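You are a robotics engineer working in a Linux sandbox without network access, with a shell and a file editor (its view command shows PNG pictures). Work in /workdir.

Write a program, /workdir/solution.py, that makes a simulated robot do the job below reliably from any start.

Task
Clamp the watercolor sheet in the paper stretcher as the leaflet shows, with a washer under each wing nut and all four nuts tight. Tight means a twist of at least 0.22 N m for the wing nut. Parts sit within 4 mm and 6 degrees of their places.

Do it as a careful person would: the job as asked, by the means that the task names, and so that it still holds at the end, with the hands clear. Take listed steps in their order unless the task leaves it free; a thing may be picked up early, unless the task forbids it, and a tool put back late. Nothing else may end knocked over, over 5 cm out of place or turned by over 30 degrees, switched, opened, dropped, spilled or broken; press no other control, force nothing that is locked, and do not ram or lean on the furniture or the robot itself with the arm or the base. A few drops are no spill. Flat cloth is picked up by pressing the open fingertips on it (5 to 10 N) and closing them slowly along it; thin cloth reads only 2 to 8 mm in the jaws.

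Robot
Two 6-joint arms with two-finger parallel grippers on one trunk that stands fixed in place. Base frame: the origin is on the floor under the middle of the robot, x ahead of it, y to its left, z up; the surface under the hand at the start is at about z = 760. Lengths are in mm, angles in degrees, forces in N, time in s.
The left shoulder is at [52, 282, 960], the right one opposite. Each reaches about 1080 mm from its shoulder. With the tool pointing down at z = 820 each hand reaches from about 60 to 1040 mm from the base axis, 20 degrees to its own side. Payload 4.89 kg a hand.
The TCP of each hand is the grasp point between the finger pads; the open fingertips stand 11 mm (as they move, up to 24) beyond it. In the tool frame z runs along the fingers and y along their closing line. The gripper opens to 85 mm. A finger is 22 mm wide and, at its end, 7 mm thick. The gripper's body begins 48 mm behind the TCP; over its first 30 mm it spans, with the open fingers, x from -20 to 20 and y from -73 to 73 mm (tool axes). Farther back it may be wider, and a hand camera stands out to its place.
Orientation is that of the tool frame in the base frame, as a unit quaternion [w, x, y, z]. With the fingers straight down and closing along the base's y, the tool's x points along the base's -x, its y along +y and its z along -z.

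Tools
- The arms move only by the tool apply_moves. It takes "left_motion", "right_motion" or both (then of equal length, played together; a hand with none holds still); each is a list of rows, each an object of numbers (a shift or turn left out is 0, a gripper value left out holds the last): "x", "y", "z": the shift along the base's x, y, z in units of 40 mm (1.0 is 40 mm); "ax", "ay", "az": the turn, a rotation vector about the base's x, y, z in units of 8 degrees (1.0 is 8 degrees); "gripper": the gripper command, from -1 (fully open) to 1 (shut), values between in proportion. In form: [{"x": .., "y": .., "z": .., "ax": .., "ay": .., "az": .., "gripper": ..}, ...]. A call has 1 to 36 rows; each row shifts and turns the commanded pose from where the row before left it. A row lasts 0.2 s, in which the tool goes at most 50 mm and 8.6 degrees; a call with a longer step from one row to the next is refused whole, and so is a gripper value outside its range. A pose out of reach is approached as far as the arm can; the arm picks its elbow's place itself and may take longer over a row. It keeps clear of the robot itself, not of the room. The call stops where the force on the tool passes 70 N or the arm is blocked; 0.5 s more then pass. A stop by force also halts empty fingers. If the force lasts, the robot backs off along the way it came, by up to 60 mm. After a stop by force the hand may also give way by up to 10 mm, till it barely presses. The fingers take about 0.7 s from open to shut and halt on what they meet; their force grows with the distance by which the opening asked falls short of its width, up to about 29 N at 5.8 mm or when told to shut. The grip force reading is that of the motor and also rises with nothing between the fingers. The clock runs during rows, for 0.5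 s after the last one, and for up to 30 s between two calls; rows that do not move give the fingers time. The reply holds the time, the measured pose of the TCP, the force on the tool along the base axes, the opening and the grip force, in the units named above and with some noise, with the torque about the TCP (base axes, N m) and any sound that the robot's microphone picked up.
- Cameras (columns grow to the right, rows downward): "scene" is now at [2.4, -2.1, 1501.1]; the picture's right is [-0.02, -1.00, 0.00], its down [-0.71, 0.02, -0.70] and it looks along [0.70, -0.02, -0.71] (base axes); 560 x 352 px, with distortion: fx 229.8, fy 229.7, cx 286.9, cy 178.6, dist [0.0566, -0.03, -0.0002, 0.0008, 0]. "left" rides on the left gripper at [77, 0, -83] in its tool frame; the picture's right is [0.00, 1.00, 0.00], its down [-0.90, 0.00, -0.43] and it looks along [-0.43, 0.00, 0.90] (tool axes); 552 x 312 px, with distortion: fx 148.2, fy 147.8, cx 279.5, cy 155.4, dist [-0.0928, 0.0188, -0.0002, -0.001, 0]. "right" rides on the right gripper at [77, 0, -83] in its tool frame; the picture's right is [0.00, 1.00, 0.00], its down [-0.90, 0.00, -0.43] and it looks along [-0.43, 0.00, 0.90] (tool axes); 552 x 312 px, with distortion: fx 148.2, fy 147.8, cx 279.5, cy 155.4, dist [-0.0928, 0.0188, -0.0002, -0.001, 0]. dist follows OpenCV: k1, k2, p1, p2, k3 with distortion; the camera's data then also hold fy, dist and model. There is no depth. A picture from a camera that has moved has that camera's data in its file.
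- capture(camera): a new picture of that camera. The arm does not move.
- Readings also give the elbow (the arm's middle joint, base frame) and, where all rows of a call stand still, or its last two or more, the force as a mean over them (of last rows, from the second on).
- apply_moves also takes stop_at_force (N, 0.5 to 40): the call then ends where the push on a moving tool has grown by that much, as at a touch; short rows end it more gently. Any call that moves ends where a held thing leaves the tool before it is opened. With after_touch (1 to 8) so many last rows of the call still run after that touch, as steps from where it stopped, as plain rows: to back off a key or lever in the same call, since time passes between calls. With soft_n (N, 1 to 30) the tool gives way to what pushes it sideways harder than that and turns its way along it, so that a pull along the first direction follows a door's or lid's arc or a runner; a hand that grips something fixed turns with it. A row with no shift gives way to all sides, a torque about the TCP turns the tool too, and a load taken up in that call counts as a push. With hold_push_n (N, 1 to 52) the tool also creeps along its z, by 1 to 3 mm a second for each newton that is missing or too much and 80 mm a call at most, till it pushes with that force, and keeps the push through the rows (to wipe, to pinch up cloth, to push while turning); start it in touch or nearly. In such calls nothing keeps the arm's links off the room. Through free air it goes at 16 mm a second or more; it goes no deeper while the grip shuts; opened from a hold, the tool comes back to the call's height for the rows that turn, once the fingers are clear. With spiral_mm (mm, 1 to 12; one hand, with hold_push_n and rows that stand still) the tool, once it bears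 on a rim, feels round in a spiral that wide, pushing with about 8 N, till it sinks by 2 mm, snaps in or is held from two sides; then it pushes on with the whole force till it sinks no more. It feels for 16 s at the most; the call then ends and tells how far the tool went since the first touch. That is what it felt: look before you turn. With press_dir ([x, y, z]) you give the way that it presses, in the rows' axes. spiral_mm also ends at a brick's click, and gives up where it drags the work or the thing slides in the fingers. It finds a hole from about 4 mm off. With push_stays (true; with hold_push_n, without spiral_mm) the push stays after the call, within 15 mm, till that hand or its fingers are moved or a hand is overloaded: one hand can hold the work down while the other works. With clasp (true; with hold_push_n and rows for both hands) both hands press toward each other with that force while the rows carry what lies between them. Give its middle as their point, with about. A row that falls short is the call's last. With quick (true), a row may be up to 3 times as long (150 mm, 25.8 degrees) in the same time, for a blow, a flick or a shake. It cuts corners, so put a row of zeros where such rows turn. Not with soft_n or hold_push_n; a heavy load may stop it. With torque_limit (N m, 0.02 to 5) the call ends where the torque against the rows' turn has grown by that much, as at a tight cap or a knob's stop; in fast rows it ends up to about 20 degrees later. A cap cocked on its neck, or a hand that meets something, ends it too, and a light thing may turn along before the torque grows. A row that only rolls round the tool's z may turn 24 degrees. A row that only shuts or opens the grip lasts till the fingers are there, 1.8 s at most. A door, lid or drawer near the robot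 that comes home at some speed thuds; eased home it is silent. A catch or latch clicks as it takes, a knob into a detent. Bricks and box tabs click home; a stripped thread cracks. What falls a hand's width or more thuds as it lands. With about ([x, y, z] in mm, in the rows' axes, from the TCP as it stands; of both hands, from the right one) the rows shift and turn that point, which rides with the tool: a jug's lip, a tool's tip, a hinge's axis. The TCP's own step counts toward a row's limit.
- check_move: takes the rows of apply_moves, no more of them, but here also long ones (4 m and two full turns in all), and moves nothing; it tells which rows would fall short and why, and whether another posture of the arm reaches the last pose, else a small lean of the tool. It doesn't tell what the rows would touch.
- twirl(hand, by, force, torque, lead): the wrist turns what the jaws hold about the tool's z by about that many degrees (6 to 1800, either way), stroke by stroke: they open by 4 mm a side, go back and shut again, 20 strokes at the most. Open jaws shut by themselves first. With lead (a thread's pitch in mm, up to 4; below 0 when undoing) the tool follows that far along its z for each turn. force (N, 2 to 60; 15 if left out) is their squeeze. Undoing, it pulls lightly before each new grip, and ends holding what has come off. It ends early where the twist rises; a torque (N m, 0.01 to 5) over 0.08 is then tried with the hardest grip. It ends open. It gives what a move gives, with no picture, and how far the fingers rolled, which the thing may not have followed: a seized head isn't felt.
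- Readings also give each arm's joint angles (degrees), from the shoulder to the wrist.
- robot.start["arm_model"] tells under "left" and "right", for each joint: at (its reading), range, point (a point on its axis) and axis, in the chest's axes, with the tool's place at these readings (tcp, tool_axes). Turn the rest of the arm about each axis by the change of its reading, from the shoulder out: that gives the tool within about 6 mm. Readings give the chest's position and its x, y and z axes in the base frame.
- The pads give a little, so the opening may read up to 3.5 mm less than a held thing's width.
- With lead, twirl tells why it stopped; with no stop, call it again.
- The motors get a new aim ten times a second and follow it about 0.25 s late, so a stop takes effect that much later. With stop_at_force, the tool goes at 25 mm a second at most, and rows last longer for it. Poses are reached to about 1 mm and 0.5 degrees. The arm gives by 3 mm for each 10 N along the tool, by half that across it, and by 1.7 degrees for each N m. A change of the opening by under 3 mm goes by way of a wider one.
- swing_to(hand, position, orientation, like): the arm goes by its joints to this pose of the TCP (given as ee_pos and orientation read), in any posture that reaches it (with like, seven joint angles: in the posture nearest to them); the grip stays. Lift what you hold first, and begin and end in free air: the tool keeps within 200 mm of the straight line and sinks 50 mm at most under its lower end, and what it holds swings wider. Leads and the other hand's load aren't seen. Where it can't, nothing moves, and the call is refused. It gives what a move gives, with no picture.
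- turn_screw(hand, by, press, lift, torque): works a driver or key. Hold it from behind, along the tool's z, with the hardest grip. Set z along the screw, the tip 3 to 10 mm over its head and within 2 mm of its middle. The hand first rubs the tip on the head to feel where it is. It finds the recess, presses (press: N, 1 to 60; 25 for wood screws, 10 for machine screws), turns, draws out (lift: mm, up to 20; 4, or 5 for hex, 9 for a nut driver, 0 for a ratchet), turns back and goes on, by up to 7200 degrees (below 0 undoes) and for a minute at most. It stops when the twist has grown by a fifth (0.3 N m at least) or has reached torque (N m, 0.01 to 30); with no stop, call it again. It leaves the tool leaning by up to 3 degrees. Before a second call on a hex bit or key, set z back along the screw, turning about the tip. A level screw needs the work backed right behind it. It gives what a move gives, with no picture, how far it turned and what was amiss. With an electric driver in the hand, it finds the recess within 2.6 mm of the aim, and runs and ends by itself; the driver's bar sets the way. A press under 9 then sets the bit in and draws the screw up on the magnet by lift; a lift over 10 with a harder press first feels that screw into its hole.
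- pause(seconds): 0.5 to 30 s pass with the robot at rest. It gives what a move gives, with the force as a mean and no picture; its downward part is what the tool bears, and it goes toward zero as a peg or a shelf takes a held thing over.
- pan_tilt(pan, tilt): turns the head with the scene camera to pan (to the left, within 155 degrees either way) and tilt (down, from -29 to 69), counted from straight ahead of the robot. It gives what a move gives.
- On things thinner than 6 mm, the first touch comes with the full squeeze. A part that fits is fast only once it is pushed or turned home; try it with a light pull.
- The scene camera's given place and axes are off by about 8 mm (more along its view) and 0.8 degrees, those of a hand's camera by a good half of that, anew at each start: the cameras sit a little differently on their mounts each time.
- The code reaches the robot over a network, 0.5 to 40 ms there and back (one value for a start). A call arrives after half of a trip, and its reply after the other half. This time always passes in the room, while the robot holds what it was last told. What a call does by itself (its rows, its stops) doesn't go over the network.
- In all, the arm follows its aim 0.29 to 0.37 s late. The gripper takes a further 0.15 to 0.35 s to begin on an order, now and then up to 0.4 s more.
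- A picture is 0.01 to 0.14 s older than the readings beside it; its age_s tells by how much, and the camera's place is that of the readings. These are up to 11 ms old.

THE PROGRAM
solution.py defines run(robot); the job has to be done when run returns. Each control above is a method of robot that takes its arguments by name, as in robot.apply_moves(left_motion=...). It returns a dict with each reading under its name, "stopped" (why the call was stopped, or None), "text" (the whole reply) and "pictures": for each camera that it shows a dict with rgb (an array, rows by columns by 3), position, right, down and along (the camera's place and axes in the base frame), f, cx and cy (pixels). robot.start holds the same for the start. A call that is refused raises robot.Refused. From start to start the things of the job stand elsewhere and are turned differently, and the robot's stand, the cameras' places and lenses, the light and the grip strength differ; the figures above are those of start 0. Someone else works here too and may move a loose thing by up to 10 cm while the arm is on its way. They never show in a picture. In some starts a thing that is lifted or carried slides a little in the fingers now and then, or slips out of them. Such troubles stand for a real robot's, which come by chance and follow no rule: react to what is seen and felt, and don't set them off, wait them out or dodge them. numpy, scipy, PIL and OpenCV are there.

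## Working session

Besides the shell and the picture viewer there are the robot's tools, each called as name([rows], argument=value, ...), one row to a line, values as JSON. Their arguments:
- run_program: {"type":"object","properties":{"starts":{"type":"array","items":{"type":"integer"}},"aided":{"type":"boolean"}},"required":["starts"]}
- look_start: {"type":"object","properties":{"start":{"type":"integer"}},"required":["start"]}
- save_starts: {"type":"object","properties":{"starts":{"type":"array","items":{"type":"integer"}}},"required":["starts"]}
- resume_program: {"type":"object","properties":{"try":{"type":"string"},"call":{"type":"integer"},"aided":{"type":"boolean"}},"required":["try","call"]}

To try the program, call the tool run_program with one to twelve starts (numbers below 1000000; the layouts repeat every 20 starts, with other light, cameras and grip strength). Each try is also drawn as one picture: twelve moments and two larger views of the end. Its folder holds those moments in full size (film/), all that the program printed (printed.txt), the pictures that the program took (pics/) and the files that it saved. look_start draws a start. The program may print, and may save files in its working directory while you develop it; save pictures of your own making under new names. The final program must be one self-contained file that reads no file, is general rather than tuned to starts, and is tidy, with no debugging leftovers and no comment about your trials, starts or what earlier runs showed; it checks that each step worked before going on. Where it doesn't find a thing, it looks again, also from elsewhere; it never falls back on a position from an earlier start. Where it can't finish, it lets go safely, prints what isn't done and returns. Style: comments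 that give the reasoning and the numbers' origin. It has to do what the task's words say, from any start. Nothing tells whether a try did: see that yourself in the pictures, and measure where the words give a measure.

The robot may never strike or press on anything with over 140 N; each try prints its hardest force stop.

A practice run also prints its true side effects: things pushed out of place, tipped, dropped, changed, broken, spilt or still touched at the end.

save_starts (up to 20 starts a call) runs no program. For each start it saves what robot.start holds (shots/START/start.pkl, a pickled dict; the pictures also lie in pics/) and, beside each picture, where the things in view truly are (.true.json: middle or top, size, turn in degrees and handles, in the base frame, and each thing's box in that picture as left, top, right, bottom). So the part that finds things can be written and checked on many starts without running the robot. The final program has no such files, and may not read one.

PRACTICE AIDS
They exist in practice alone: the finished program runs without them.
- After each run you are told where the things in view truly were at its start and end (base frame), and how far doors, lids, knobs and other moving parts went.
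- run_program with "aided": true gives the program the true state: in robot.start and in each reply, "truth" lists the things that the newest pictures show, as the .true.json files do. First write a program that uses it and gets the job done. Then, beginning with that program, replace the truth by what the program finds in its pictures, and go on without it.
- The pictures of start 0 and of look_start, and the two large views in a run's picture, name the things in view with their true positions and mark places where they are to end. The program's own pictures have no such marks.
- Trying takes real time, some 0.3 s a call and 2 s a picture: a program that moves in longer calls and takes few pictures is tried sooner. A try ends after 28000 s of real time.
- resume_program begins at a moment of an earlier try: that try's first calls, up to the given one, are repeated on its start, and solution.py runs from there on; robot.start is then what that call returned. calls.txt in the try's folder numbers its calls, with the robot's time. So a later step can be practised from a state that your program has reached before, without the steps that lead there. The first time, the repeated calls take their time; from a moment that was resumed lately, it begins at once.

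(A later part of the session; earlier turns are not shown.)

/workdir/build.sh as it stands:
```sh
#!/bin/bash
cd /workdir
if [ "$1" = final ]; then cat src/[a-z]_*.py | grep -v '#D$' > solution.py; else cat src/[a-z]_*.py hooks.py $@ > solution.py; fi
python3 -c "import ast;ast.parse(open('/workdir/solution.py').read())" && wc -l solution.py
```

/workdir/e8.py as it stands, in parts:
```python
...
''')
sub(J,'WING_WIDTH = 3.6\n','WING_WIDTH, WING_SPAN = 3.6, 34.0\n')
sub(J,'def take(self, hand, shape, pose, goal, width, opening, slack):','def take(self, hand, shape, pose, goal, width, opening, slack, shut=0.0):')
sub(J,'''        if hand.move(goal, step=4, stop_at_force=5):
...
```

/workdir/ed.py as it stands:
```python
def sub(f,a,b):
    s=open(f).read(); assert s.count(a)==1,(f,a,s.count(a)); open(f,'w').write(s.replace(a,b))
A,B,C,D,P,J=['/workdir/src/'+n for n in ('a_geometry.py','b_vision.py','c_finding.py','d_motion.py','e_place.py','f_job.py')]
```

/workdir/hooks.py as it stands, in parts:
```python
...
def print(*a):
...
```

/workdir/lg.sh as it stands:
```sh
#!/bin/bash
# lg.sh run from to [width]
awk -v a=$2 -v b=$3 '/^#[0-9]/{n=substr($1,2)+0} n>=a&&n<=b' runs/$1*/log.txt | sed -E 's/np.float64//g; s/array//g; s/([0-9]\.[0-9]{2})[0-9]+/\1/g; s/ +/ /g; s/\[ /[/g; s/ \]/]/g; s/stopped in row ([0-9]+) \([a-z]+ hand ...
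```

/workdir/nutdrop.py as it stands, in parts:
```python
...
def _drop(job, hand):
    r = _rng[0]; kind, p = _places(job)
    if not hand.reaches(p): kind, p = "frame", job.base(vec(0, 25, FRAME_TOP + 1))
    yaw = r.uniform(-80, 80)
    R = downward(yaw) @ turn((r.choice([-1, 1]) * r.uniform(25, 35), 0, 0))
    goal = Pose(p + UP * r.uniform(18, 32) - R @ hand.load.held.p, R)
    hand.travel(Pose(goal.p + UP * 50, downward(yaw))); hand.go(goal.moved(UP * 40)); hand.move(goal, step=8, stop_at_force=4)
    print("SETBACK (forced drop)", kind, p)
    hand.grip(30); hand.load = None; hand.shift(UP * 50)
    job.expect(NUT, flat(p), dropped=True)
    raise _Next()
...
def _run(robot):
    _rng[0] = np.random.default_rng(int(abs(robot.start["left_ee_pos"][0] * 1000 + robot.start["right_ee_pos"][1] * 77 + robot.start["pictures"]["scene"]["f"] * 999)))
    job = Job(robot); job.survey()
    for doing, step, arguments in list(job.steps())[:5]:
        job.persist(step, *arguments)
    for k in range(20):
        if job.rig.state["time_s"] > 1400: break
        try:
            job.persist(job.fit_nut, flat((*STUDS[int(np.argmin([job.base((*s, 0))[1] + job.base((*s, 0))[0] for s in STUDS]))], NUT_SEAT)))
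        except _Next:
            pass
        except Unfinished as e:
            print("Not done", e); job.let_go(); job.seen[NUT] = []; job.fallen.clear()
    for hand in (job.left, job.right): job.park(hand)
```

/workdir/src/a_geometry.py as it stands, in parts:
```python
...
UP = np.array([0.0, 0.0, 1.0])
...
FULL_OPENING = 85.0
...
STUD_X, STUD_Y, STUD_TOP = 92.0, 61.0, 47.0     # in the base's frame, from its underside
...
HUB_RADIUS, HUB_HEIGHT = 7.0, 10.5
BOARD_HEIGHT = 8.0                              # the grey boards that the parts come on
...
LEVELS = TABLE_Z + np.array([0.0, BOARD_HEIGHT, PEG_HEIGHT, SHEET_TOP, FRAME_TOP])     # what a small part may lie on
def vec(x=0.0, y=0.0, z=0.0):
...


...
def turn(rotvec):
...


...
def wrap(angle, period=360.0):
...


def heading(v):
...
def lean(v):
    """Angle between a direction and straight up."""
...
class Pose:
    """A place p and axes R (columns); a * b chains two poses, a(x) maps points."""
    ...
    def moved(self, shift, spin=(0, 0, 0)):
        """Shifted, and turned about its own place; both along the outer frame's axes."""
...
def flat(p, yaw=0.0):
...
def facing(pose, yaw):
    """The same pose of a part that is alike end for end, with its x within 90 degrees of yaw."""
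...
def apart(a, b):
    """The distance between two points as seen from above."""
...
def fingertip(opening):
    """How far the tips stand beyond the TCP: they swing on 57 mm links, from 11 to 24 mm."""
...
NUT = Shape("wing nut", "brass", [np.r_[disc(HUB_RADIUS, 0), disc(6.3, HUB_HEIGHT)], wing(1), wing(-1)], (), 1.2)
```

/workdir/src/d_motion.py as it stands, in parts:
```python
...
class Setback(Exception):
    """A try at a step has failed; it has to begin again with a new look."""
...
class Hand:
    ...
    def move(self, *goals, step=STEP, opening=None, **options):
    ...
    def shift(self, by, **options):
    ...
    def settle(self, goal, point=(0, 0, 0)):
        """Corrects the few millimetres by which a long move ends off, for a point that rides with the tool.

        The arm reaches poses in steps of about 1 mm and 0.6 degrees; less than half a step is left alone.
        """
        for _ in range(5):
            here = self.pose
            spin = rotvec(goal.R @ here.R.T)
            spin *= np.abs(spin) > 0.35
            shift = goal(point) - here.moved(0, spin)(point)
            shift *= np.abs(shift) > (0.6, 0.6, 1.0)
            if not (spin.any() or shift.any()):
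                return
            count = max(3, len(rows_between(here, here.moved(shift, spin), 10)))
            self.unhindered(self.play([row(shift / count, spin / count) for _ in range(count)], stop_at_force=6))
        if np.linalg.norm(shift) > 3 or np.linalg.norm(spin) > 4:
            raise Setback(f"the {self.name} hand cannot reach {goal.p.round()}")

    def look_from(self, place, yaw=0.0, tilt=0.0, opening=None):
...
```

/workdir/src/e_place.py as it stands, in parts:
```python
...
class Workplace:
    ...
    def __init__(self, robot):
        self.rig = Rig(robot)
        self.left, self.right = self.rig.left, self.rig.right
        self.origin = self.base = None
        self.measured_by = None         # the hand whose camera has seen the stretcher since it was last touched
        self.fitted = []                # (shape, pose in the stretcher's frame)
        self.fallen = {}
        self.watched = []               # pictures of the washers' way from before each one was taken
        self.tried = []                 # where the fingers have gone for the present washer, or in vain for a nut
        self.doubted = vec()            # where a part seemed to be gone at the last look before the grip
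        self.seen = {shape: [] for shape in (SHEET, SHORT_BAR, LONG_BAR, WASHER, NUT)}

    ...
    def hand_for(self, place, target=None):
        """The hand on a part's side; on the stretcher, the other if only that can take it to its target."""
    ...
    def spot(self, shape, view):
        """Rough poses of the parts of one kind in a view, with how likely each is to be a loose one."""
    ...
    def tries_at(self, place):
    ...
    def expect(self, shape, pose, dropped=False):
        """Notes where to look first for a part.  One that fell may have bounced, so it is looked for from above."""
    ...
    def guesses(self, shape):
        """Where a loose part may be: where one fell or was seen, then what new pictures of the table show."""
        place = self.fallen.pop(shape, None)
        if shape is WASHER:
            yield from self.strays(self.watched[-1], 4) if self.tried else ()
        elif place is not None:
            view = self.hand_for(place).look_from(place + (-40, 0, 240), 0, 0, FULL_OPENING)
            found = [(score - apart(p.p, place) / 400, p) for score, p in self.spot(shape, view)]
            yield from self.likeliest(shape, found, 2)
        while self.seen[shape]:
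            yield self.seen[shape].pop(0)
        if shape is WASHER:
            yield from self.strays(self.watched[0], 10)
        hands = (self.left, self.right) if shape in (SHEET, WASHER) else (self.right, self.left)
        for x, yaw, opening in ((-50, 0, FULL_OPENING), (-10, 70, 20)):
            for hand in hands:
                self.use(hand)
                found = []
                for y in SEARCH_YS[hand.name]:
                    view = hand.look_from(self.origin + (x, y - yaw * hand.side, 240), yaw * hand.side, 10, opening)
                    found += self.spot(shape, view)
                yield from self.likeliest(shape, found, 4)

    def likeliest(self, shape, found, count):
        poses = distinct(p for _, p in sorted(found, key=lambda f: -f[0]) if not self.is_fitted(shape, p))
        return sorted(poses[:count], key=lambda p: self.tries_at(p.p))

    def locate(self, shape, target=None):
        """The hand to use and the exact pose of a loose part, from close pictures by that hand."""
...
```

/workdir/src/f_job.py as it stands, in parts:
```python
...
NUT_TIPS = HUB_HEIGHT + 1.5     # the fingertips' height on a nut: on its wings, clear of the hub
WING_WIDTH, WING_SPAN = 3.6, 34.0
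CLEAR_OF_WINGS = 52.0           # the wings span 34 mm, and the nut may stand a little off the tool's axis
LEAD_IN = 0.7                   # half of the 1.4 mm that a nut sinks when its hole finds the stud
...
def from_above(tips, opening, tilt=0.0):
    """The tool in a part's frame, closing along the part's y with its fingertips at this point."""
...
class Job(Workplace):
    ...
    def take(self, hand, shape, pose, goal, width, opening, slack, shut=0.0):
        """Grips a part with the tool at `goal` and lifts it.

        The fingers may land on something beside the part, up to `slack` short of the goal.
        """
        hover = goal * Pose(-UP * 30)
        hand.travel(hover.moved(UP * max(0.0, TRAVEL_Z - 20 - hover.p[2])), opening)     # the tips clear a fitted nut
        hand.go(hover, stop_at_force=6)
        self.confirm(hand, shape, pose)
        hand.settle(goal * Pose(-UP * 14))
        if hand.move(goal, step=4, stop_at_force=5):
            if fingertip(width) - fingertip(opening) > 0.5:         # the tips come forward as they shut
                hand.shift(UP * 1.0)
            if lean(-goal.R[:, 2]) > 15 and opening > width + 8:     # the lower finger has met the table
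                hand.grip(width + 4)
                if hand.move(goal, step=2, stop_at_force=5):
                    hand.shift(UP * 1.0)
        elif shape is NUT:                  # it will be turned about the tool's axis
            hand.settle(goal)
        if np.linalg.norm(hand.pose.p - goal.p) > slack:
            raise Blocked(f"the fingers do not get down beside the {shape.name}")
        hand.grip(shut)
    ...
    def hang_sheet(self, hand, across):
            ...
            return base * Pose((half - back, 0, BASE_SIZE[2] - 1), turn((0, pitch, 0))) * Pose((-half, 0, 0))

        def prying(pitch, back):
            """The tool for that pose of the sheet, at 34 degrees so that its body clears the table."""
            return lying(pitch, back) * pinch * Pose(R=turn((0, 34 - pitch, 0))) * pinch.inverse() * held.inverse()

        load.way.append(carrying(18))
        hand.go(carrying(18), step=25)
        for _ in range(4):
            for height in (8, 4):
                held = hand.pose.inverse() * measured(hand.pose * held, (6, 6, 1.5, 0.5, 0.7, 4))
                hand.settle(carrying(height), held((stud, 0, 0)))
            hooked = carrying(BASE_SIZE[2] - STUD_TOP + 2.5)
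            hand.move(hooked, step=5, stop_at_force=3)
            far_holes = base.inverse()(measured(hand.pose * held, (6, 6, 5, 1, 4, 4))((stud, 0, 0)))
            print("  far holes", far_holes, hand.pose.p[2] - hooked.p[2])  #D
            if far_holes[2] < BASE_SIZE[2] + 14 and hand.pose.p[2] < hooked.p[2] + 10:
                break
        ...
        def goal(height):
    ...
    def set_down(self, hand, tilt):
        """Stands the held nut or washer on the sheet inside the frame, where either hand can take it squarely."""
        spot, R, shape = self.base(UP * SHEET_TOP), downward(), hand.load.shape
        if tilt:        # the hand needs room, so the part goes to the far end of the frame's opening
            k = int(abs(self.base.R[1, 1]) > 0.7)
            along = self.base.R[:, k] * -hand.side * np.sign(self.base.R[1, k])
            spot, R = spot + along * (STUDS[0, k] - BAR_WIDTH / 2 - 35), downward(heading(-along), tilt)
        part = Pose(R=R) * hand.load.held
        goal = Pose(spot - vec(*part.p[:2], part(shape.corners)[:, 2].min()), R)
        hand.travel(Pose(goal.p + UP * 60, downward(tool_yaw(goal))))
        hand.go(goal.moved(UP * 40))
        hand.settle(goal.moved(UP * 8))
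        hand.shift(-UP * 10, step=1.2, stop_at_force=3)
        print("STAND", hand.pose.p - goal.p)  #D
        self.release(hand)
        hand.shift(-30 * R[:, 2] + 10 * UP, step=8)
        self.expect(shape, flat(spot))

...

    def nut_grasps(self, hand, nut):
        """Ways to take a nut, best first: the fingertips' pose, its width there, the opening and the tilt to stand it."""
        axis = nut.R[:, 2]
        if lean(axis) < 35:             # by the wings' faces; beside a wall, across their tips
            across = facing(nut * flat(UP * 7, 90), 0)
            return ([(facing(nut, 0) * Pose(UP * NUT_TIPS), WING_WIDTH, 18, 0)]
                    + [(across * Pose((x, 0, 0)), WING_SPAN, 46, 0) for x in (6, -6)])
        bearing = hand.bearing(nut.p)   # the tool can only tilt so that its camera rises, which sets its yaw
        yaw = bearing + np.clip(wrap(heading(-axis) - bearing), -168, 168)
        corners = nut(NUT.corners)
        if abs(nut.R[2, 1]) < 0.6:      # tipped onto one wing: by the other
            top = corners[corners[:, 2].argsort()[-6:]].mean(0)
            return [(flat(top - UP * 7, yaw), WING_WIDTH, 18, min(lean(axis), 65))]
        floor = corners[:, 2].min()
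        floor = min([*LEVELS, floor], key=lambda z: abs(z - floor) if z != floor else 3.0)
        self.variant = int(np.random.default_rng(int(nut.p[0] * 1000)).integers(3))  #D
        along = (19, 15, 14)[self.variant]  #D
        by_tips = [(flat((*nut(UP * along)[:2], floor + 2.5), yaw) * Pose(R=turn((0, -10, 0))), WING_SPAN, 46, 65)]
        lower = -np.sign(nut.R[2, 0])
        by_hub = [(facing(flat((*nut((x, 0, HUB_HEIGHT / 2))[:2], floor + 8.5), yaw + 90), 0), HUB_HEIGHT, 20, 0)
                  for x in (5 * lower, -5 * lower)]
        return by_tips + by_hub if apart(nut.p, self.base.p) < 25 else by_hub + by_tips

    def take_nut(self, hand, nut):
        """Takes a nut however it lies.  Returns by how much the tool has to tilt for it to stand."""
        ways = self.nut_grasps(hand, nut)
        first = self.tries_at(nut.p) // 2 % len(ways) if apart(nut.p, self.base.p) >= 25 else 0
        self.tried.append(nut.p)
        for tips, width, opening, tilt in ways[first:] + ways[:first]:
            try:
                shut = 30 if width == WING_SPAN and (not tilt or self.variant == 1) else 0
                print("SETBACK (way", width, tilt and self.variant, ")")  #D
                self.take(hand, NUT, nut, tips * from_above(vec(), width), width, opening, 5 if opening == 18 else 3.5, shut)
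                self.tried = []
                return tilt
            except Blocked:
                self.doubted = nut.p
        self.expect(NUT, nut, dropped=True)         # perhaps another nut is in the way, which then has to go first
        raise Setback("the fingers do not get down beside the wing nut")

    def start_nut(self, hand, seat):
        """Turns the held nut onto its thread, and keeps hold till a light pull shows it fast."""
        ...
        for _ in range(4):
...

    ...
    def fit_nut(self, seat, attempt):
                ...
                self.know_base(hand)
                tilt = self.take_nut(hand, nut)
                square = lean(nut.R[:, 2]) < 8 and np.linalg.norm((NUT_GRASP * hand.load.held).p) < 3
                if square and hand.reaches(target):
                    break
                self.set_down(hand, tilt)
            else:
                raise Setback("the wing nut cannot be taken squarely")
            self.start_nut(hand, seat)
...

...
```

```bash
cd /workdir && sed -i "s/if last is not None and w<last-2:/if last is not None and w<last-2 and float(m.group(3))<826:/" nl.py && python3 nl.py 033_start315 033_start309 033_start304 033_start319 | sed -E 's/([0-9]{3})\.[0-9]* ?,/\1,/g; s/\(forced drop\) /DROP/' | cut -c1-170
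```

```text
033_start315
 #211  [ 623, -422, 768. ], 161, 0.0 q  0.67 [(way 3.6 0 )] z804.3 w3.1 [DROP]
 #235  [ 450, -252, 760. ], 101, 0.0 q  0.61 [(way 3.6 0 )] [the wing nut h]
 #249  [ 440, -281, 760. ], 101, 0.0 q  0.63 [(way 3.6 0 )] z796.4 w3.1 [DROP]
 #276  [559, -72.07, 767.96], -30.1, 92.5 q  0.63 [(way 10.5 0 )] z792.7 w10.1 stop@813.8 STAND
 #304  [560, 45.76, 788.39], -1.2, 89.8 q  0.71 [(way 34.0 0 )] z807.2 w3.3 [did not get ho]
 #323  [561, 56.13, 780.8 ], 86.7, 0.0 q  0.5 [(way 3.6 0 )] z817.6 w3.0 [DROP]
 #355  [464, -93.45, 767.46], -19.5, 91.1 q  0.67 [(way 10.5 0 )] z792.5 w9.8 stop@813.4 STAND
 #381  [555, 44.78, 788.56], -1.0, 89.1 q  0.7 [(way 34.0 0 )] stop@806.5 z806.5 w0.2 [did not get ho]
 #401  [558, 56.74, 780.8 ], 87.5, 0.0 q  0.5 [(way 3.6 0 )] z816.8 w3.2 [DROP]
 #427  [474, -84.18, 760. ], 77.6, 0.0 q  0.67 [(way 3.6 0 )] [the wing nut h]
 #441  [474, -84.3 , 760. ], 77.3, 0.0 q  0.68 [(way 3.6 0 )] z796.6 w3.3 [DROP]
 #473  [609, 9.48, 781.95], -4.4, 0.4 q  0.7 [(way 3.6 0 )] z817.7 w3.3 [DROP]
 #499  [551, -60.39, 766.88], 74.3, 87.4 q  0.56 [(way 10.5 0 )] stop@803.9 [(way 10.5 0 )] z792.3 w10.5 stop@813.3 STAND
 #534  [556, 46.72, 788.56], 2.7, 88.6 q  0.71 [(way 34.0 0 )] z810.4 w21.5 stop@815.6 z815.6 w0.0 [the right hand]
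 #558  [567, 58.94, 780.8 ], 100, 0.0 q  0.55 [(way 3.6 0 )] z816.6 w3.1 [DROP]
 #585  [ 518, -388, 768. ], -41.2, 0.0 q  0.66 [(way 3.6 0 )] z803.3 w3.5 [DROP]
 #609  [ 534, -389, 779.17], -72.7, 115.6 q  0.69 [(way 10.5 0 )] z801. w10.4 stop@813.7 STAND
 #635  [557, 45.6 , 788.82], 1.7, 90.7 q  0.71 [(way 34.0 2 )] z806.6 w0.0 [did not get ho]
 #655  [555, 64.58, 780.8 ], 94.5, 0.0 q  0.48 [(way 3.6 0 )] z816. w3.0 [DROP]
 #684  [ 630, -333, 769.15], 29.0, 2.6 q  0.69 [(way 3.6 0 )] z804.5 w3.3 [DROP]
 #708  [562, -66.85, 764.06], 113, 77.0 q  0.59 [(way 10.5 0 )] z793.9 w10.2 STAND
 #738  [559, 33.03, 788.52], -179, 92.5 q  0.71 [(way 34.0 0 )] z806.5 w3.4 [did not get ho]
 #759  [559, 19.66, 780.8 ], 91.7, 0.0 q  0.58 [(way 3.6 0 )] z816.3 w3.2 [DROP]
 #790  [ 636, -222, 775.47], 99.6, 82.9 q  0.62 [(way 10.5 0 )] z801.4 w10.1 stop@813.7 STAND
 #816  [561, 34.93, 789.72], 179, 95.5 q  0.71 [(way 34.0 2 )] z811.6 w13.0 stop@806.4 STAND
 #843  [560, 42.62, 780.8 ], 105, 0.0 q  0.61 [(way 3.6 0 )] z816.8 w3.1 [DROP]
 #869  [ 523, -367, 779.63], 141, 113.7 q  0.65 [(way 10.5 0 )] z801.1 w10.1 stop@814.1 STAND
 #895  [557, 33. , 790.13], 178, 95.9 q  0.72 [(way 34.0 0 )] z806.5 w0.1 [did not get ho]
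 #919  [549, 18.8 , 780.8 ], 89.6, 0.0 q  0.57 [(way 3.6 0 )] z816.8 w3.0 [DROP]
 #948  [ 575, -460, 767.13], -37.8, 89.0 q  0.67 [(way 10.5 0 )] z792.6 w9.8 stop@813.6 STAND
 #983  [559, 44.54, 789.1 ], 1.3, 90.4 q  0.72 [(way 34.0 1 )] z807.8 w29.7 [did not get ho]
 #1002  [557, 45.01, 789.08], 4.6, 89.8 q  0.72 [(way 34.0 1 )] z807.8 w30.0 [did not get ho]
 #1025  [555, 45.73, 788.38], 8.0, 88.2 q  0.7 [(way 34.0 0 )] z806.4 w0.0 [did not get ho]
 #1047  [545, 64.63, 793.58], 177, 121.0 q  0.69 [(way 10.5 0 )] z813.1 w9.9 stop@813. STAND
 #1075  [557, 32.96, 788.46], 178, 90.7 q  0.71 [(way 34.0 1 )] z807.9 w29.2 [did not get ho]
 #1095  [555, 32.69, 791.2 ], 176, 99.2 q  0.68 [(way 34.0 2 )] z809.1 w12.8 STAND
 #1125  [560, 46.2 , 780.8 ], 104, 0.0 q  0.57 [(way 3.6 0 )] z816.5 w3.3 [DROP]
033_start309
 #214  [ 547, -464, 768. ], 97.6, 0.0 q  0.62 [(way 3.6 0 )] z804.1 w3.2 [DROP]
 #240  [ 600, -257, 775. ], 131, 0.0 q  0.68 [(way 3.6 0 )] z810.5 w3.1 [DROP]
 #266  [ 657, -528, 760. ], 106, 0.0 q  0.64 [(way 3.6 0 )] z795.9 w3.2 [DROP]
 #291  [ 716, -261, 768. ], 153, 0.0 q  0.56 [(way 3.6 0 )] z803.7 w3.0 [DROP]
 #316  [ 663, -163, 766.66], 31.2, 87.8 q  0.74 [(way 10.5 0 )] stop@798. [(way 10.5 0 )] z792.6 w10.0 stop@813.9 STAND
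 #352  [624, -18.54, 788.33], -0.5, 92.3 q  0.71 [(way 34.0 2 )] z809.5 w12.7 STAND
 #376  [627, 10.64, 780.8 ], 74.2, 0.0 q  0.57 [(way 3.6 0 )] z816.9 w3.3 [DROP]
 #402  [ 583, -449, 780.32], 34.2, 126.5 q  0.68 [(way 10.5 0 )] z800.1 w10.6 STAND
 #432  [632, -17.29, 788.06], -5.0, 89.9 q  0.72 [(way 34.0 0 )] z806.5 w3.5 [did not get ho]
 #453  [631, -3.06, 780.8 ], 86.0, 0.0 q  0.49 [(way 3.6 0 )] z816.9 w3.2 [DROP]
 #481  [ 593, -232, 778.68], -117, 117.1 q  0.69 [(way 10.5 0 )] z801.5 w10.4 stop@814.5 STAND
 #507  [628, -31.14, 788.78], -178, 91.9 q  0.69 [(way 34.0 0 )] z806.5 w0.0 [did not get ho]
 #529  [635, -41.44, 780.8 ], 76.4, 0.0 q  0.61 [(way 3.6 0 )] z816.5 w3.2 [DROP]
 #557  [ 610, -152, 760. ], 0.5, 0.0 q  0.5 [(way 3.6 0 )] stop@813.2 [(way 34.0 0 )] z790.9 w33.6 stop@812. STAND
 #588  [630, -24.24, 780.8 ], 90.3, 0.0 q  0.54 [(way 3.6 0 )] z816.4 w3.5 [DROP]
 #615  [ 580, -442, 779.11], -47.3, 118.5 q  0.74 [(way 10.5 0 )] z800.3 w9.8 stop@813.4 STAND
 #641  [628, -18.8 , 788.24], -0.1, 90.5 q  0.72 [(way 34.0 1 )] z807.8 w29.5 [did not get ho]
 #662  [626, -18.58, 788.26], -0.6, 91.7 q  0.7 [(way 34.0 2 )] z807.5 w13.5 stop@804.4 STAND
 #689  [626, 7.84, 780.8 ], 92.4, 0.0 q  0.58 [(way 3.6 0 )] z816.4 w3.2 [DROP]
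 #713  [ 692, -284, 775.82], -100, 90.7 q  0.67 [(way 10.5 0 )] z800.8 w10.0 stop@813.7 STAND
 #744  [627, -29.43, 789.07], -179, 92.8 q  0.73 [(way 34.0 0 )] z806.7 w0.2 [did not get ho]
 #773  [ 605, -554, 760. ], 65.3, 0.0 q  0.65 [(way 3.6 0 )] [the wing nut h]
 #789  [ 605, -554, 760. ], 65.3, 0.0 q  0.67 [(way 3.6 0 )] z795.8 w3.3 [DROP]
 #817  [ 558, -441, 779.88], -36.0, 121.6 q  0.75 [(way 10.5 0 )] z801.2 w10.7 stop@821.8 STAND
 #845  [629, -19.32, 788.51], 5.6, 83.1 q  0.56 [(way 34.0 2 )] stop@807.6 z811.7 w22.5 [the wing nut h]
 #869  [624, -1.48, 793.29], -159, 122.1 q  0.72 [(way 34.0 1 )] z805.9 w33.7 stop@806.7 STAND
 #897  [628, 26.39, 788.06], 174, 86.4 q  0.69 [(way 10.5 0 )] z813.6 w10.2 stop@818.6 STAND
 #923  [627, -29.63, 788.53], -178, 91.1 q  0.71 [(way 34.0 2 )] z810.2 w12.7 stop@805. STAND
 #949  [626, 9.2, 780.8], 73.6, 0.0 q  0.53 [(way 3.6 0 )] z817. w3.2 [DROP]
 #975  [ 659, -516, 766.83], -12.5, 91.4 q  0.67 [(way 10.5 0 )] z792.3 w10.0 stop@813.2 STAND
 #1002  [628, -19.72, 788.29], -2.2, 91.4 q  0.7 [(way 34.0 1 )] stop@807.9 [did not get ho]
 #1024  [630, -18.67, 787.52], -6.8, 87.8 q  0.71 [(way 34.0 1 )] z807.4 w31.2 stop@815.6 [the right hand]
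 #1050  [632, -17.99, 787.67], -3.8, 91.0 q  0.71 [(way 34.0 0 )] z806.4 w0.0 [did not get ho]
 #1071  [621, 7.48, 787.96], -35.9, 87.4 q  0.67 [(way 10.5 0 )] z813.7 w10.1 stop@813.6 STAND
 #1101  [630, -18.83, 788.59], -0.4, 92.5 q  0.71 [(way 34.0 1 )] z807.9 w29.8 [did not get ho]
 #1121  [629, -18.89, 787.69], -0.2, 89.1 q  0.72 [(way 34.0 0 )] z809.4 w3.3 [did not get ho]
 #1142  [628, -3.66, 780.8 ], 89.9, 0.0 q  0.5 [(way 3.6 0 )] z815.9 w3.2 [DROP]
033_start304
 #227  [ 625, -452, 760. ], 96.0, 0.0 q  0.68 [(way 3.6 0 )] z795.5 w3.1 [DROP]
 #251  [ 709, -391, 775.86], 14.2, 134.4 q  0.63 [(way 10.5 0 )] z796.5 w12.1 STAND
 #276  [640, 58.71, 787.74], -2.4, 89.1 q  0.68 [(way 34.0 1 )] z807.2 w31.5 stop@813.1 [the right hand] stop@808.5
 #301  [642, 58.84, 788.01], 0.9, 89.3 q  0.72 [(way 34.0 2 )] z809.7 w12.9 STAND
 #327  [637, 84.58, 780.8 ], 107, 0.0 q  0.63 [(way 3.6 0 )] z816.9 w3.2 [DROP]
 #354  [651, -80.98, 760. ], -1.6, 0.0 q  0.6 [(way 3.6 0 )] stop@804.1 [(way 34.0 0 )] stop@801.5 [(way 34.0 0 )] z790.9 w33.6 stop@811.9 STAND
 #399  [634, 51.6 , 780.8 ], 90.3, 0.0 q  0.6 [(way 3.6 0 )] z817.2 w3.4 [DROP]
 #426  [ 704, -202, 768. ], 129, 0.0 q  0.66 [(way 3.6 0 )] z804.4 w3.2 [DROP]
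 #454  [ 713, -331, 768. ], 126, 0.0 q  0.64 [(way 3.6 0 )] z803.2 w3.4 [DROP]
 #479  [ 628, -409, 766.42], 62.3, 89.4 q  0.77 [(way 10.5 0 )] z792. w10.0 stop@812.7 STAND
 #508  [635, 57.45, 787.86], 1.7, 87.1 q  0.71 [(way 34.0 0 )] z810.5 w22.2 stop@810.3 STAND
 #537  [643, 90.98, 780.8 ], 32.5, 0.0 q  0.66 [(way 3.6 0 )] z817. w3.0 [DROP]
 #565  [ 577, -361, 768. ], 139, 0.0 q  0.64 [(way 3.6 0 )] z803.3 w3.2 [DROP]
 #589  [ 699, -189, 773.89], 116, 83.1 q  0.62 [(way 10.5 0 )] z800.8 w12.4 STAND
 #617  [637, 47.68, 788.69], -166, 94.9 q  0.73 [(way 34.0 2 )] z811.1 w13.1 stop@806.7 STAND
 #645  [635, 84.94, 780.8 ], 69.6, 0.0 q  0.64 [(way 3.6 0 )] z816.2 w2.9 [DROP]
 #670  [ 560, -346, 778.38], -56.3, 116.6 q  0.77 [(way 10.5 0 )] z800.3 w10.4 stop@813.4 STAND
 #697  [639, 57.77, 788.24], -1.6, 92.1 q  0.71 [(way 34.0 1 )] z806.7 w32.1 stop@814. z814. w29.4 [the right hand] stop@811.7
 #726  [643, 60.8 , 788.06], -0.6, 90.8 q  0.72 [(way 34.0 0 )] z809.5 w3.3 [did not get ho]
 #748  [643, 79.3, 780.8], -90.8, 0.0 q  0.5 [(way 3.6 0 )] z815.9 w3.4 [DROP]
 #776  [ 586, -189, 779.27], 9.7, 121.8 q  0.72 [(way 10.5 0 )] z800.5 w10.4 stop@813.5 STAND
 #806  [638, 57.57, 787.83], -2.7, 87.4 q  0.7 [(way 34.0 0 )] z808.2 w3.6 [did not get ho]
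 #827  [637, 77.32, 780.8 ], 90.7, 0.0 q  0.49 [(way 3.6 0 )] z817.5 w2.9 [DROP]
 #855  [ 699, -311, 780.3 ], 164, 124.4 q  0.7 [(way 10.5 0 )] z801.6 w10.2 STAND
 #887  [639, 46.14, 787.83], -177, 89.3 q  0.72 [(way 34.0 1 )] z807.1 w30.4 [did not get ho]
 #906  [639, 45.52, 788.59], -177, 93.5 q  0.73 [(way 34.0 2 )] z812. w13.1 stop@807.8 STAND
 #932  [634, 84.22, 780.8 ], 69.8, 0.0 q  0.63 [(way 3.6 0 )] z816.7 w3.4 [DROP]
 #959  [ 560, -194, 777.13], -102, 111.9 q  0.72 [(way 10.5 0 )] z801.3 w10.8 stop@814.3 STAND
 #988  [634, 43.09, 789.4 ], -179, 93.8 q  0.73 [(way 34.0 1 )] z807.3 w30.7 [did not get ho]
 #1007  [632, 42.1 , 788.87], 179, 93.8 q  0.73 [(way 34.0 0 )] stop@806.7 z806.7 w0.0 [did not get ho]
 #1030  [613, 18.62, 792.39], -21.7, 120.7 q  0.76 [(way 10.5 0 )] z813.4 w10.2 stop@813.4 STAND
 #1060  [636, 58.06, 787.41], 0.2, 88.4 q  0.74 [(way 34.0 2 )] z811.2 w13.1 STAND
 #1090  [636, 84.56, 780.8 ], 70.9, 0.0 q  0.61 [(way 3.6 0 )] z817.6 w3.2 [DROP]
033_start319
 #268  [502, -93.13, 760. ], 171, 0.0 q  0.63 [(way 3.6 0 )] z796.4 w3.3 [DROP]
 #295  [ 693, -387, 776.66], -106, 92.5 q  0.61 [(way 10.5 0 )] z799.6 w10.3 stop@812.7 STAND
 #328  [651, -60.8 , 790.17], -179, 91.9 q  0.73 [(way 34.0 0 )] z806.8 w8.5 [did not get ho]
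 #350  [662, -67.32, 790.02], 170, 92.8 q  0.74 [(way 34.0 0 )] z806.3 w0.3 [did not get ho]
 #373  [662, -81.01, 790.37], -177, 94.6 q  0.69 [(way 10.5 0 )] z813.9 w10.2 stop@813.9 STAND
 #403  [652, -60.09, 789.97], 179, 91.7 q  0.73 [(way 34.0 0 )] stop@806.8 z806.8 w0.1 [did not get ho]
 #434  [ 537, -470, 768. ], -6.6, 0.0 q  0.7 [(way 3.6 0 )] z805.1 w3.6 [DROP]
 #461  [ 593, -370, 780.39], 136, 119.4 q  0.74 [(way 10.5 0 )] z802.9 w10.3 stop@816.1 STAND
 #491  [656, -59.3 , 790.13], -179, 91.5 q  0.7 [(way 34.0 1 )] z807.1 w30.8 STAND
 #529  [ 621, -571, 760. ], 127, 0.0 q  0.63 [(way 3.6 0 )] z795.9 w3.2 [DROP]
 #556  [ 704, -488, 781.77], -59.1, 136.8 q  0.69 [(way 10.5 0 )] stop@796.6 [(way 10.5 0 )] stop@795.7 z798.2 w10.4 stop@824.9 STAND
 #593  [654, -45.88, 801.35], 2.8, 88.6 q  0.62 [(way 34.0 1 )] z819.7 w30.4 [did not get ho]
 #613  [642, -44.18, 793.31], 27.2, 106.0 q  0.4 [(way 34.0 1 )] [the wing nut h]
 #628  [643, -43.17, 796.01], 26.8, 105.9 q  0.41 [(way 34.0 0 )] z816.3 w13.4 [did not get ho]
 #651  [635, -25.85, 793.36], -150, 118.6 q  0.69 [(way 10.5 0 )] z814.2 w10.9 stop@826.3 [the right hand]
 #682  [638, -24.47, 790.65], -150, 95.6 q  0.68 [(way 10.5 0 )] z814. w10.0 stop@826.4 [the right hand]
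 #713  [634, -22.26, 789.92], -148, 92.1 q  0.69 [(way 10.5 0 )] z812.6 w10.6 stop@825.2 [the right hand]
 #747  [635, -21.14, 789.88], -147, 92.1 q  0.72 [(way 10.5 0 )] z812.7 w10.3 stop@825.3 [the right hand]
 #780  [633, -18.66, 790.87], -146, 95.6 q  0.67 [(way 10.5 0 )] z813.3 w10.0 stop@825.7 [the right hand]
 #810  [632, -17.69, 790.13], -145, 93.7 q  0.7 [(way 10.5 0 )] z812.9 w9.9 stop@825.7 [the right hand] stop@815.7
 #840  [631, -18.65, 790.51], -144, 95.7 q  0.68 [(way 10.5 0 )] z813.3 w10.1 stop@824.7 [the right hand] stop@816.9
 #874  [628, -17.17, 789.86], -143, 92.8 q  0.73 [(way 10.5 0 )] z813.7 w10.3 stop@826.5 [the right hand]
 #903  [629, -17.74, 789.63], -141, 92.0 q  0.71 [(way 10.5 0 )] z813.2 w9.8 stop@825.9 [the right hand] stop@817.6
 #934  [626, -13.51, 788.1 ], -139, 78.3 q  0.71 [(way 10.5 0 )] z813.8 w10.3 stop@825.1 [the right hand]
 #964  [623, -10.29, 789.11], -136, 76.1 q  0.7 [(way 10.5 0 )] z814.9 w10.8 stop@826. [the right hand] stop@816.8
 #996  [620, -7.62, 788.56], -133, 69.1 q  0.71 [(way 10.5 0 )] stop@819. [(way 10.5 0 )] stop@819.2 [(way 34.0 2 )] stop@818.3 [do not get dow]
 #1036  [656, -55.37, 790.14], -156, 94.4 q  0.7 [(way 34.0 0 )] z806.6 w0.2 [did not get ho]
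 #1068  [624, -10.05, 789.04], -141, 75.8 q  0.74 [(way 10.5 0 )] z814.8 w11.0 stop@815. STAND
 #1101  [650, -57.69, 790.06], -177, 93.3 q  0.74 [(way 34.0 0 )] z806.5 w0.0 [did not get ho]
 #1119  [660, -67.01, 780.8 ], 65.9, 0.0 q  0.55 [(way 3.6 0 )] z816. w3.2 [DROP]
```

```bash
cd /workdir && ./lg.sh 033_start304 305 322 130 | grep -v "look\|^ " | head -24; cp src_old10/* src/ && cat > e9.py <<'EOF'
from ed import *
s=open(J).read()
a=s.index('    def take_nut(self, hand, nut):'); b=s.index('    def start_nut(self')
s=s[:a]+'''    def nut_grasps(self, hand, nut):
        """Ways to take a nut, best first, as (fingertips' pose, width, opening, the tool's tilt that stands it up)."""
        axis, corners = nut.R[:, 2], nut(NUT.corners)
        if lean(axis) < 35:             # standing: by the wings' faces, or across their tips if a wall is close by
            across = facing(nut * flat(UP * 7, 90), 0)
            return [(nut * Pose(UP * NUT_TIPS), WING_WIDTH, 18, 0),
                    *((across * Pose((x, 0, 0)), WING_SPAN, 46, 0) for x in (6, -6))]
        bearing = hand.bearing(nut.p)   # the tool can only tilt so that its camera rises, which sets its yaw
        yaw = bearing + np.clip(wrap(heading(-axis) - bearing), -168, 168)
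        if abs(nut.R[2, 1]) < 0.6:      # tipped onto one wing: by the other
            top = corners[corners[:, 2].argsort()[-6:]].mean(0)
            return [(flat(top - UP * 7, yaw), WING_WIDTH, 18, min(lean(axis), 65))]
        # On its side.  To stand it up, the fingers sweep in over its wings and shut on the round hub.  That
        # takes room, so it first goes to the middle of the sheet, held by the hub's flat faces: there
        # the fingertips stay above the boards' edges and rests, and beside the wing that stands higher.
        lowest = corners[:, 2].min()
        floor = next((z for z in LEVELS if abs(z - lowest) < 3), lowest)
        sweep = flat((*nut(UP * 14)[:2], floor + 1.4), yaw) * Pose(R=turn((0, -10, 0)))
        to_stand = [(sweep, 2 * HUB_RADIUS, 46, 65)]
        spots = [nut((x, 0, HUB_HEIGHT / 2)) for x in ((5, -5) if nut.R[2, 0] < 0 else (-5, 5))]
        to_carry = [(facing(flat((x, y, floor + BOARD_HEIGHT + 0.5), yaw + 90), 0), HUB_HEIGHT, 20, 0)
                    for x, y, _ in spots]
        return to_stand + to_carry if apart(nut.p, self.base.p) < 25 else to_carry + to_stand

    def take_nut(self, hand, nut):
        """Takes a nut however it lies; after two misses at one place, in another way.  Returns that way's tilt."""
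        nut = facing(nut, 0)
        ways = self.nut_grasps(hand, nut)
        first = self.tries_at(nut.p) // 2 % len(ways)
        self.tried.append(nut.p)
        for tips, width, opening, tilt in ways[first:] + ways[:first]:
            try:
                slack = 5 if lean(nut.R[:, 2]) < 35 else 3.5        # leaves the pads 2 to 3 mm of the nut
                self.take(hand, NUT, nut, tips * from_above(vec(), width), width, opening, slack)
                self.tried = []
                return tilt
            except Blocked:
                print("SETBACK (blocked", width, ")")  #D
                self.doubted = nut.p
        self.expect(NUT, nut, dropped=True)         # another nut may be in the way, which then has to go first
        raise Setback("the fingers do not get down beside the wing nut")

'''+s[b:]
open(J,'w').write(s)
sub(J,'''                try:
                    tilt = self.take_nut(hand, nut)
                except Blocked:             # perhaps by another nut, which then has to go first
                    self.tried.append(nut.p)
                    self.expect(NUT, nut, dropped=True)
                    raise
''','''                tilt = self.take_nut(hand, nut)
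''')
sub(J,'''            for _ in range(4):
                hand, nut = self.locate(NUT, target)''','''            for _ in range(5):
                hand, nut = self.locate(NUT, target)''')
sub(J,'WING_WIDTH = 3.6\n','WING_WIDTH, WING_SPAN = 3.6, 34.0\n')
sub(J,"CLEAR_OF_WINGS = 52.0           # the wings span 34 mm, and the nut may stand a little off the tool's axis",
      "CLEAR_OF_WINGS = 52.0           # wider than their span, as the nut may stand a little off the tool's axis")
sub(J,'''        if hand.move(goal, step=4, stop_at_force=5):
            hand.shift(UP * 1.0)
''','''        if hand.move(goal, step=4, stop_at_force=5):
            if fingertip(width) - fingertip(opening) > 0.5:         # the tips come forward as they shut
                hand.shift(UP * 1.0)
''')
sub(J,'''        hand.settle(goal.moved(UP * 8))
        hand.shift(-UP * 10, step=1.2, stop_at_force=3)
''','''        hand.settle(goal.moved(UP * 24))        # clear of any other part that has fallen there
        hand.shift(-UP * 26, step=1.2, stop_at_force=3)
''')
sub(J,'"""Stands the held nut or washer on the sheet inside the frame, where either hand can take it squarely."""',
      '"""Sets the held nut or washer on the sheet inside the frame, where either hand can take it squarely."""')
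sub(P,'''        elif place is not None:
            view = self.hand_for(place).look_from(place + (-40, 0, 240), 0, 0, FULL_OPENING)
            found = [(score - apart(p.p, place) / 400, p) for score, p in self.spot(shape, view)]
            yield from self.likeliest(shape, found, 2)
        while self.seen[shape]:
            yield self.seen[shape].pop(0)
''','''        elif place is not None:
            yield from self.near(shape, place)
        while self.seen[shape]:
            guess = self.seen[shape].pop(0)
            yield guess
            if shape is NUT and apart(guess.p, self.base.p) < STUD_X:       # the sheet is needed for setting down
                yield from self.near(shape, self.base.p)
''')
sub(P,'''    def likeliest(self, shape, found, count):''','''    def near(self, shape, place):
        """Looks from above for a part around a place on the table."""
        view = self.hand_for(place).look_from(place + (-40, 0, 240), 0, 0, FULL_OPENING)
        found = [(score - apart(p.p, place) / 400, p) for score, p in self.spot(shape, view)]
        return self.likeliest(shape, found, 2)

    def likeliest(self, shape, found, count):''')
sub(P,"# where the fingers have gone for the present washer, or in vain for a nut","# where the fingers have gone for the present washer or nut")
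EOF
python3 e9.py && awk 'length>120 && !/#D$/' src/*.py; sed -i 's/\* 999)))/* 999)) + 5)/' nutdrop.py && ./build.sh nutdrop.py
```

```text
#305 t410 r n13 [643. 36.9 850.6] yaw 91.1 lean 9.6 F [-0.3 0.4 -0.1] T [-0.01 -0.01 0.02] w 45.9 
#306 t411 r n1 [643. 36.1 835.7] yaw 91.1 lean 10.1 F [0.5 0.2 -0.3] T [0. -0.01 0.] w 45.9 {saf6} 
take wing nut [-0.46 -0.11 -0.4] 0.63
#308 t412 r n3 [642.4 38. 818.9] yaw 91.1 lean 10.1 F [0.1 -0.1 0.4] T [0. -0.01 -0.02] w 45.9 {saf6} 
#309 t414 r n4 [642.4 41.4 806.2] yaw 91.1 lean 10.1 F [0.8 -0.1 -0.2] T [0.02 0. -0.02] w 45.9 {saf5} 
#310 t415 r n1 [643.6 41.5 809.7] yaw 91.1 lean 10.2 F [1. -1.4 5.7] T [0.02 -0.06 -0.01] w 12.9 
#311 t416 r n3 [642. 41.2 830.] yaw 91.1 lean 10.1 F [-0.1 0.3 0.4] T [-0.02 0.02 0.02] w 12.9 
#312 t417 r n1 [641. 41.7 866.9] yaw 91.1 lean 10.1 F [-0.2 0.9 -1.] T [0.02 -0.01 0.] w 12.9 
#313 t423 r n25 [640.2 77.4 865.4] yaw -91.0 lean 0.3 F [0.1 0.5 -0.7] T [0.01 -0.01 0.02] w 12.9 
#314 t426 r n9 [636.4 77.2 845.1] yaw -91.3 lean 65.1 F [0.5 -0.1 -0.5] T [0.01 -0.05 -0.01] w 12.9 
#315 t428 r n4 [637.6 76.8 812.4] yaw -91.2 lean 65.2 F [0.9 -0.7 -0.6] T [0.02 0. -0.02] w 12.9 {saf6} 
#316 t430 r n9 [638. 77.1 803.1] yaw -91.2 lean 64.8 F [0.4 -0.7 -0.4] T [0.02 -0.01 0.02] w 12.9 {saf3} 
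STAND [0.59 -0.17 -1.75]
#317 t432 r n1 [637.9 77.2 803.2] yaw -91.2 lean 65.0 F [1.2 -0.1 0.2] T [0. -0.04 -0.03] w 45.6 
#318 t433 r n5 [637.6 49.4 824.6] yaw -91.2 lean 65.0 F [0.4 -0.8 -0.7] T [-0.03 -0.02 0.02] w 45.6 
#319 t434 r n1 [636.7 49.5 868.5] yaw -91.2 lean 65.0 F [-0.5 -1.2 -0.2] T [-0.01 0.07 -0.03] w 45.6 
#320 t438 r n15 [695.6 3.5 848.1] yaw -0.3 lean 0.2 F [-0.1 0.7 1.2] T [0.01 0.03 -0.04] w 19.9 
#322 t439 r n1 [695.3 3.5 868.1] yaw -0.3 lean 0.2 F [0.8 -0.4 1.1] T [-0.03 -0.01 0.02] w 19.9 
2071 solution.py
```

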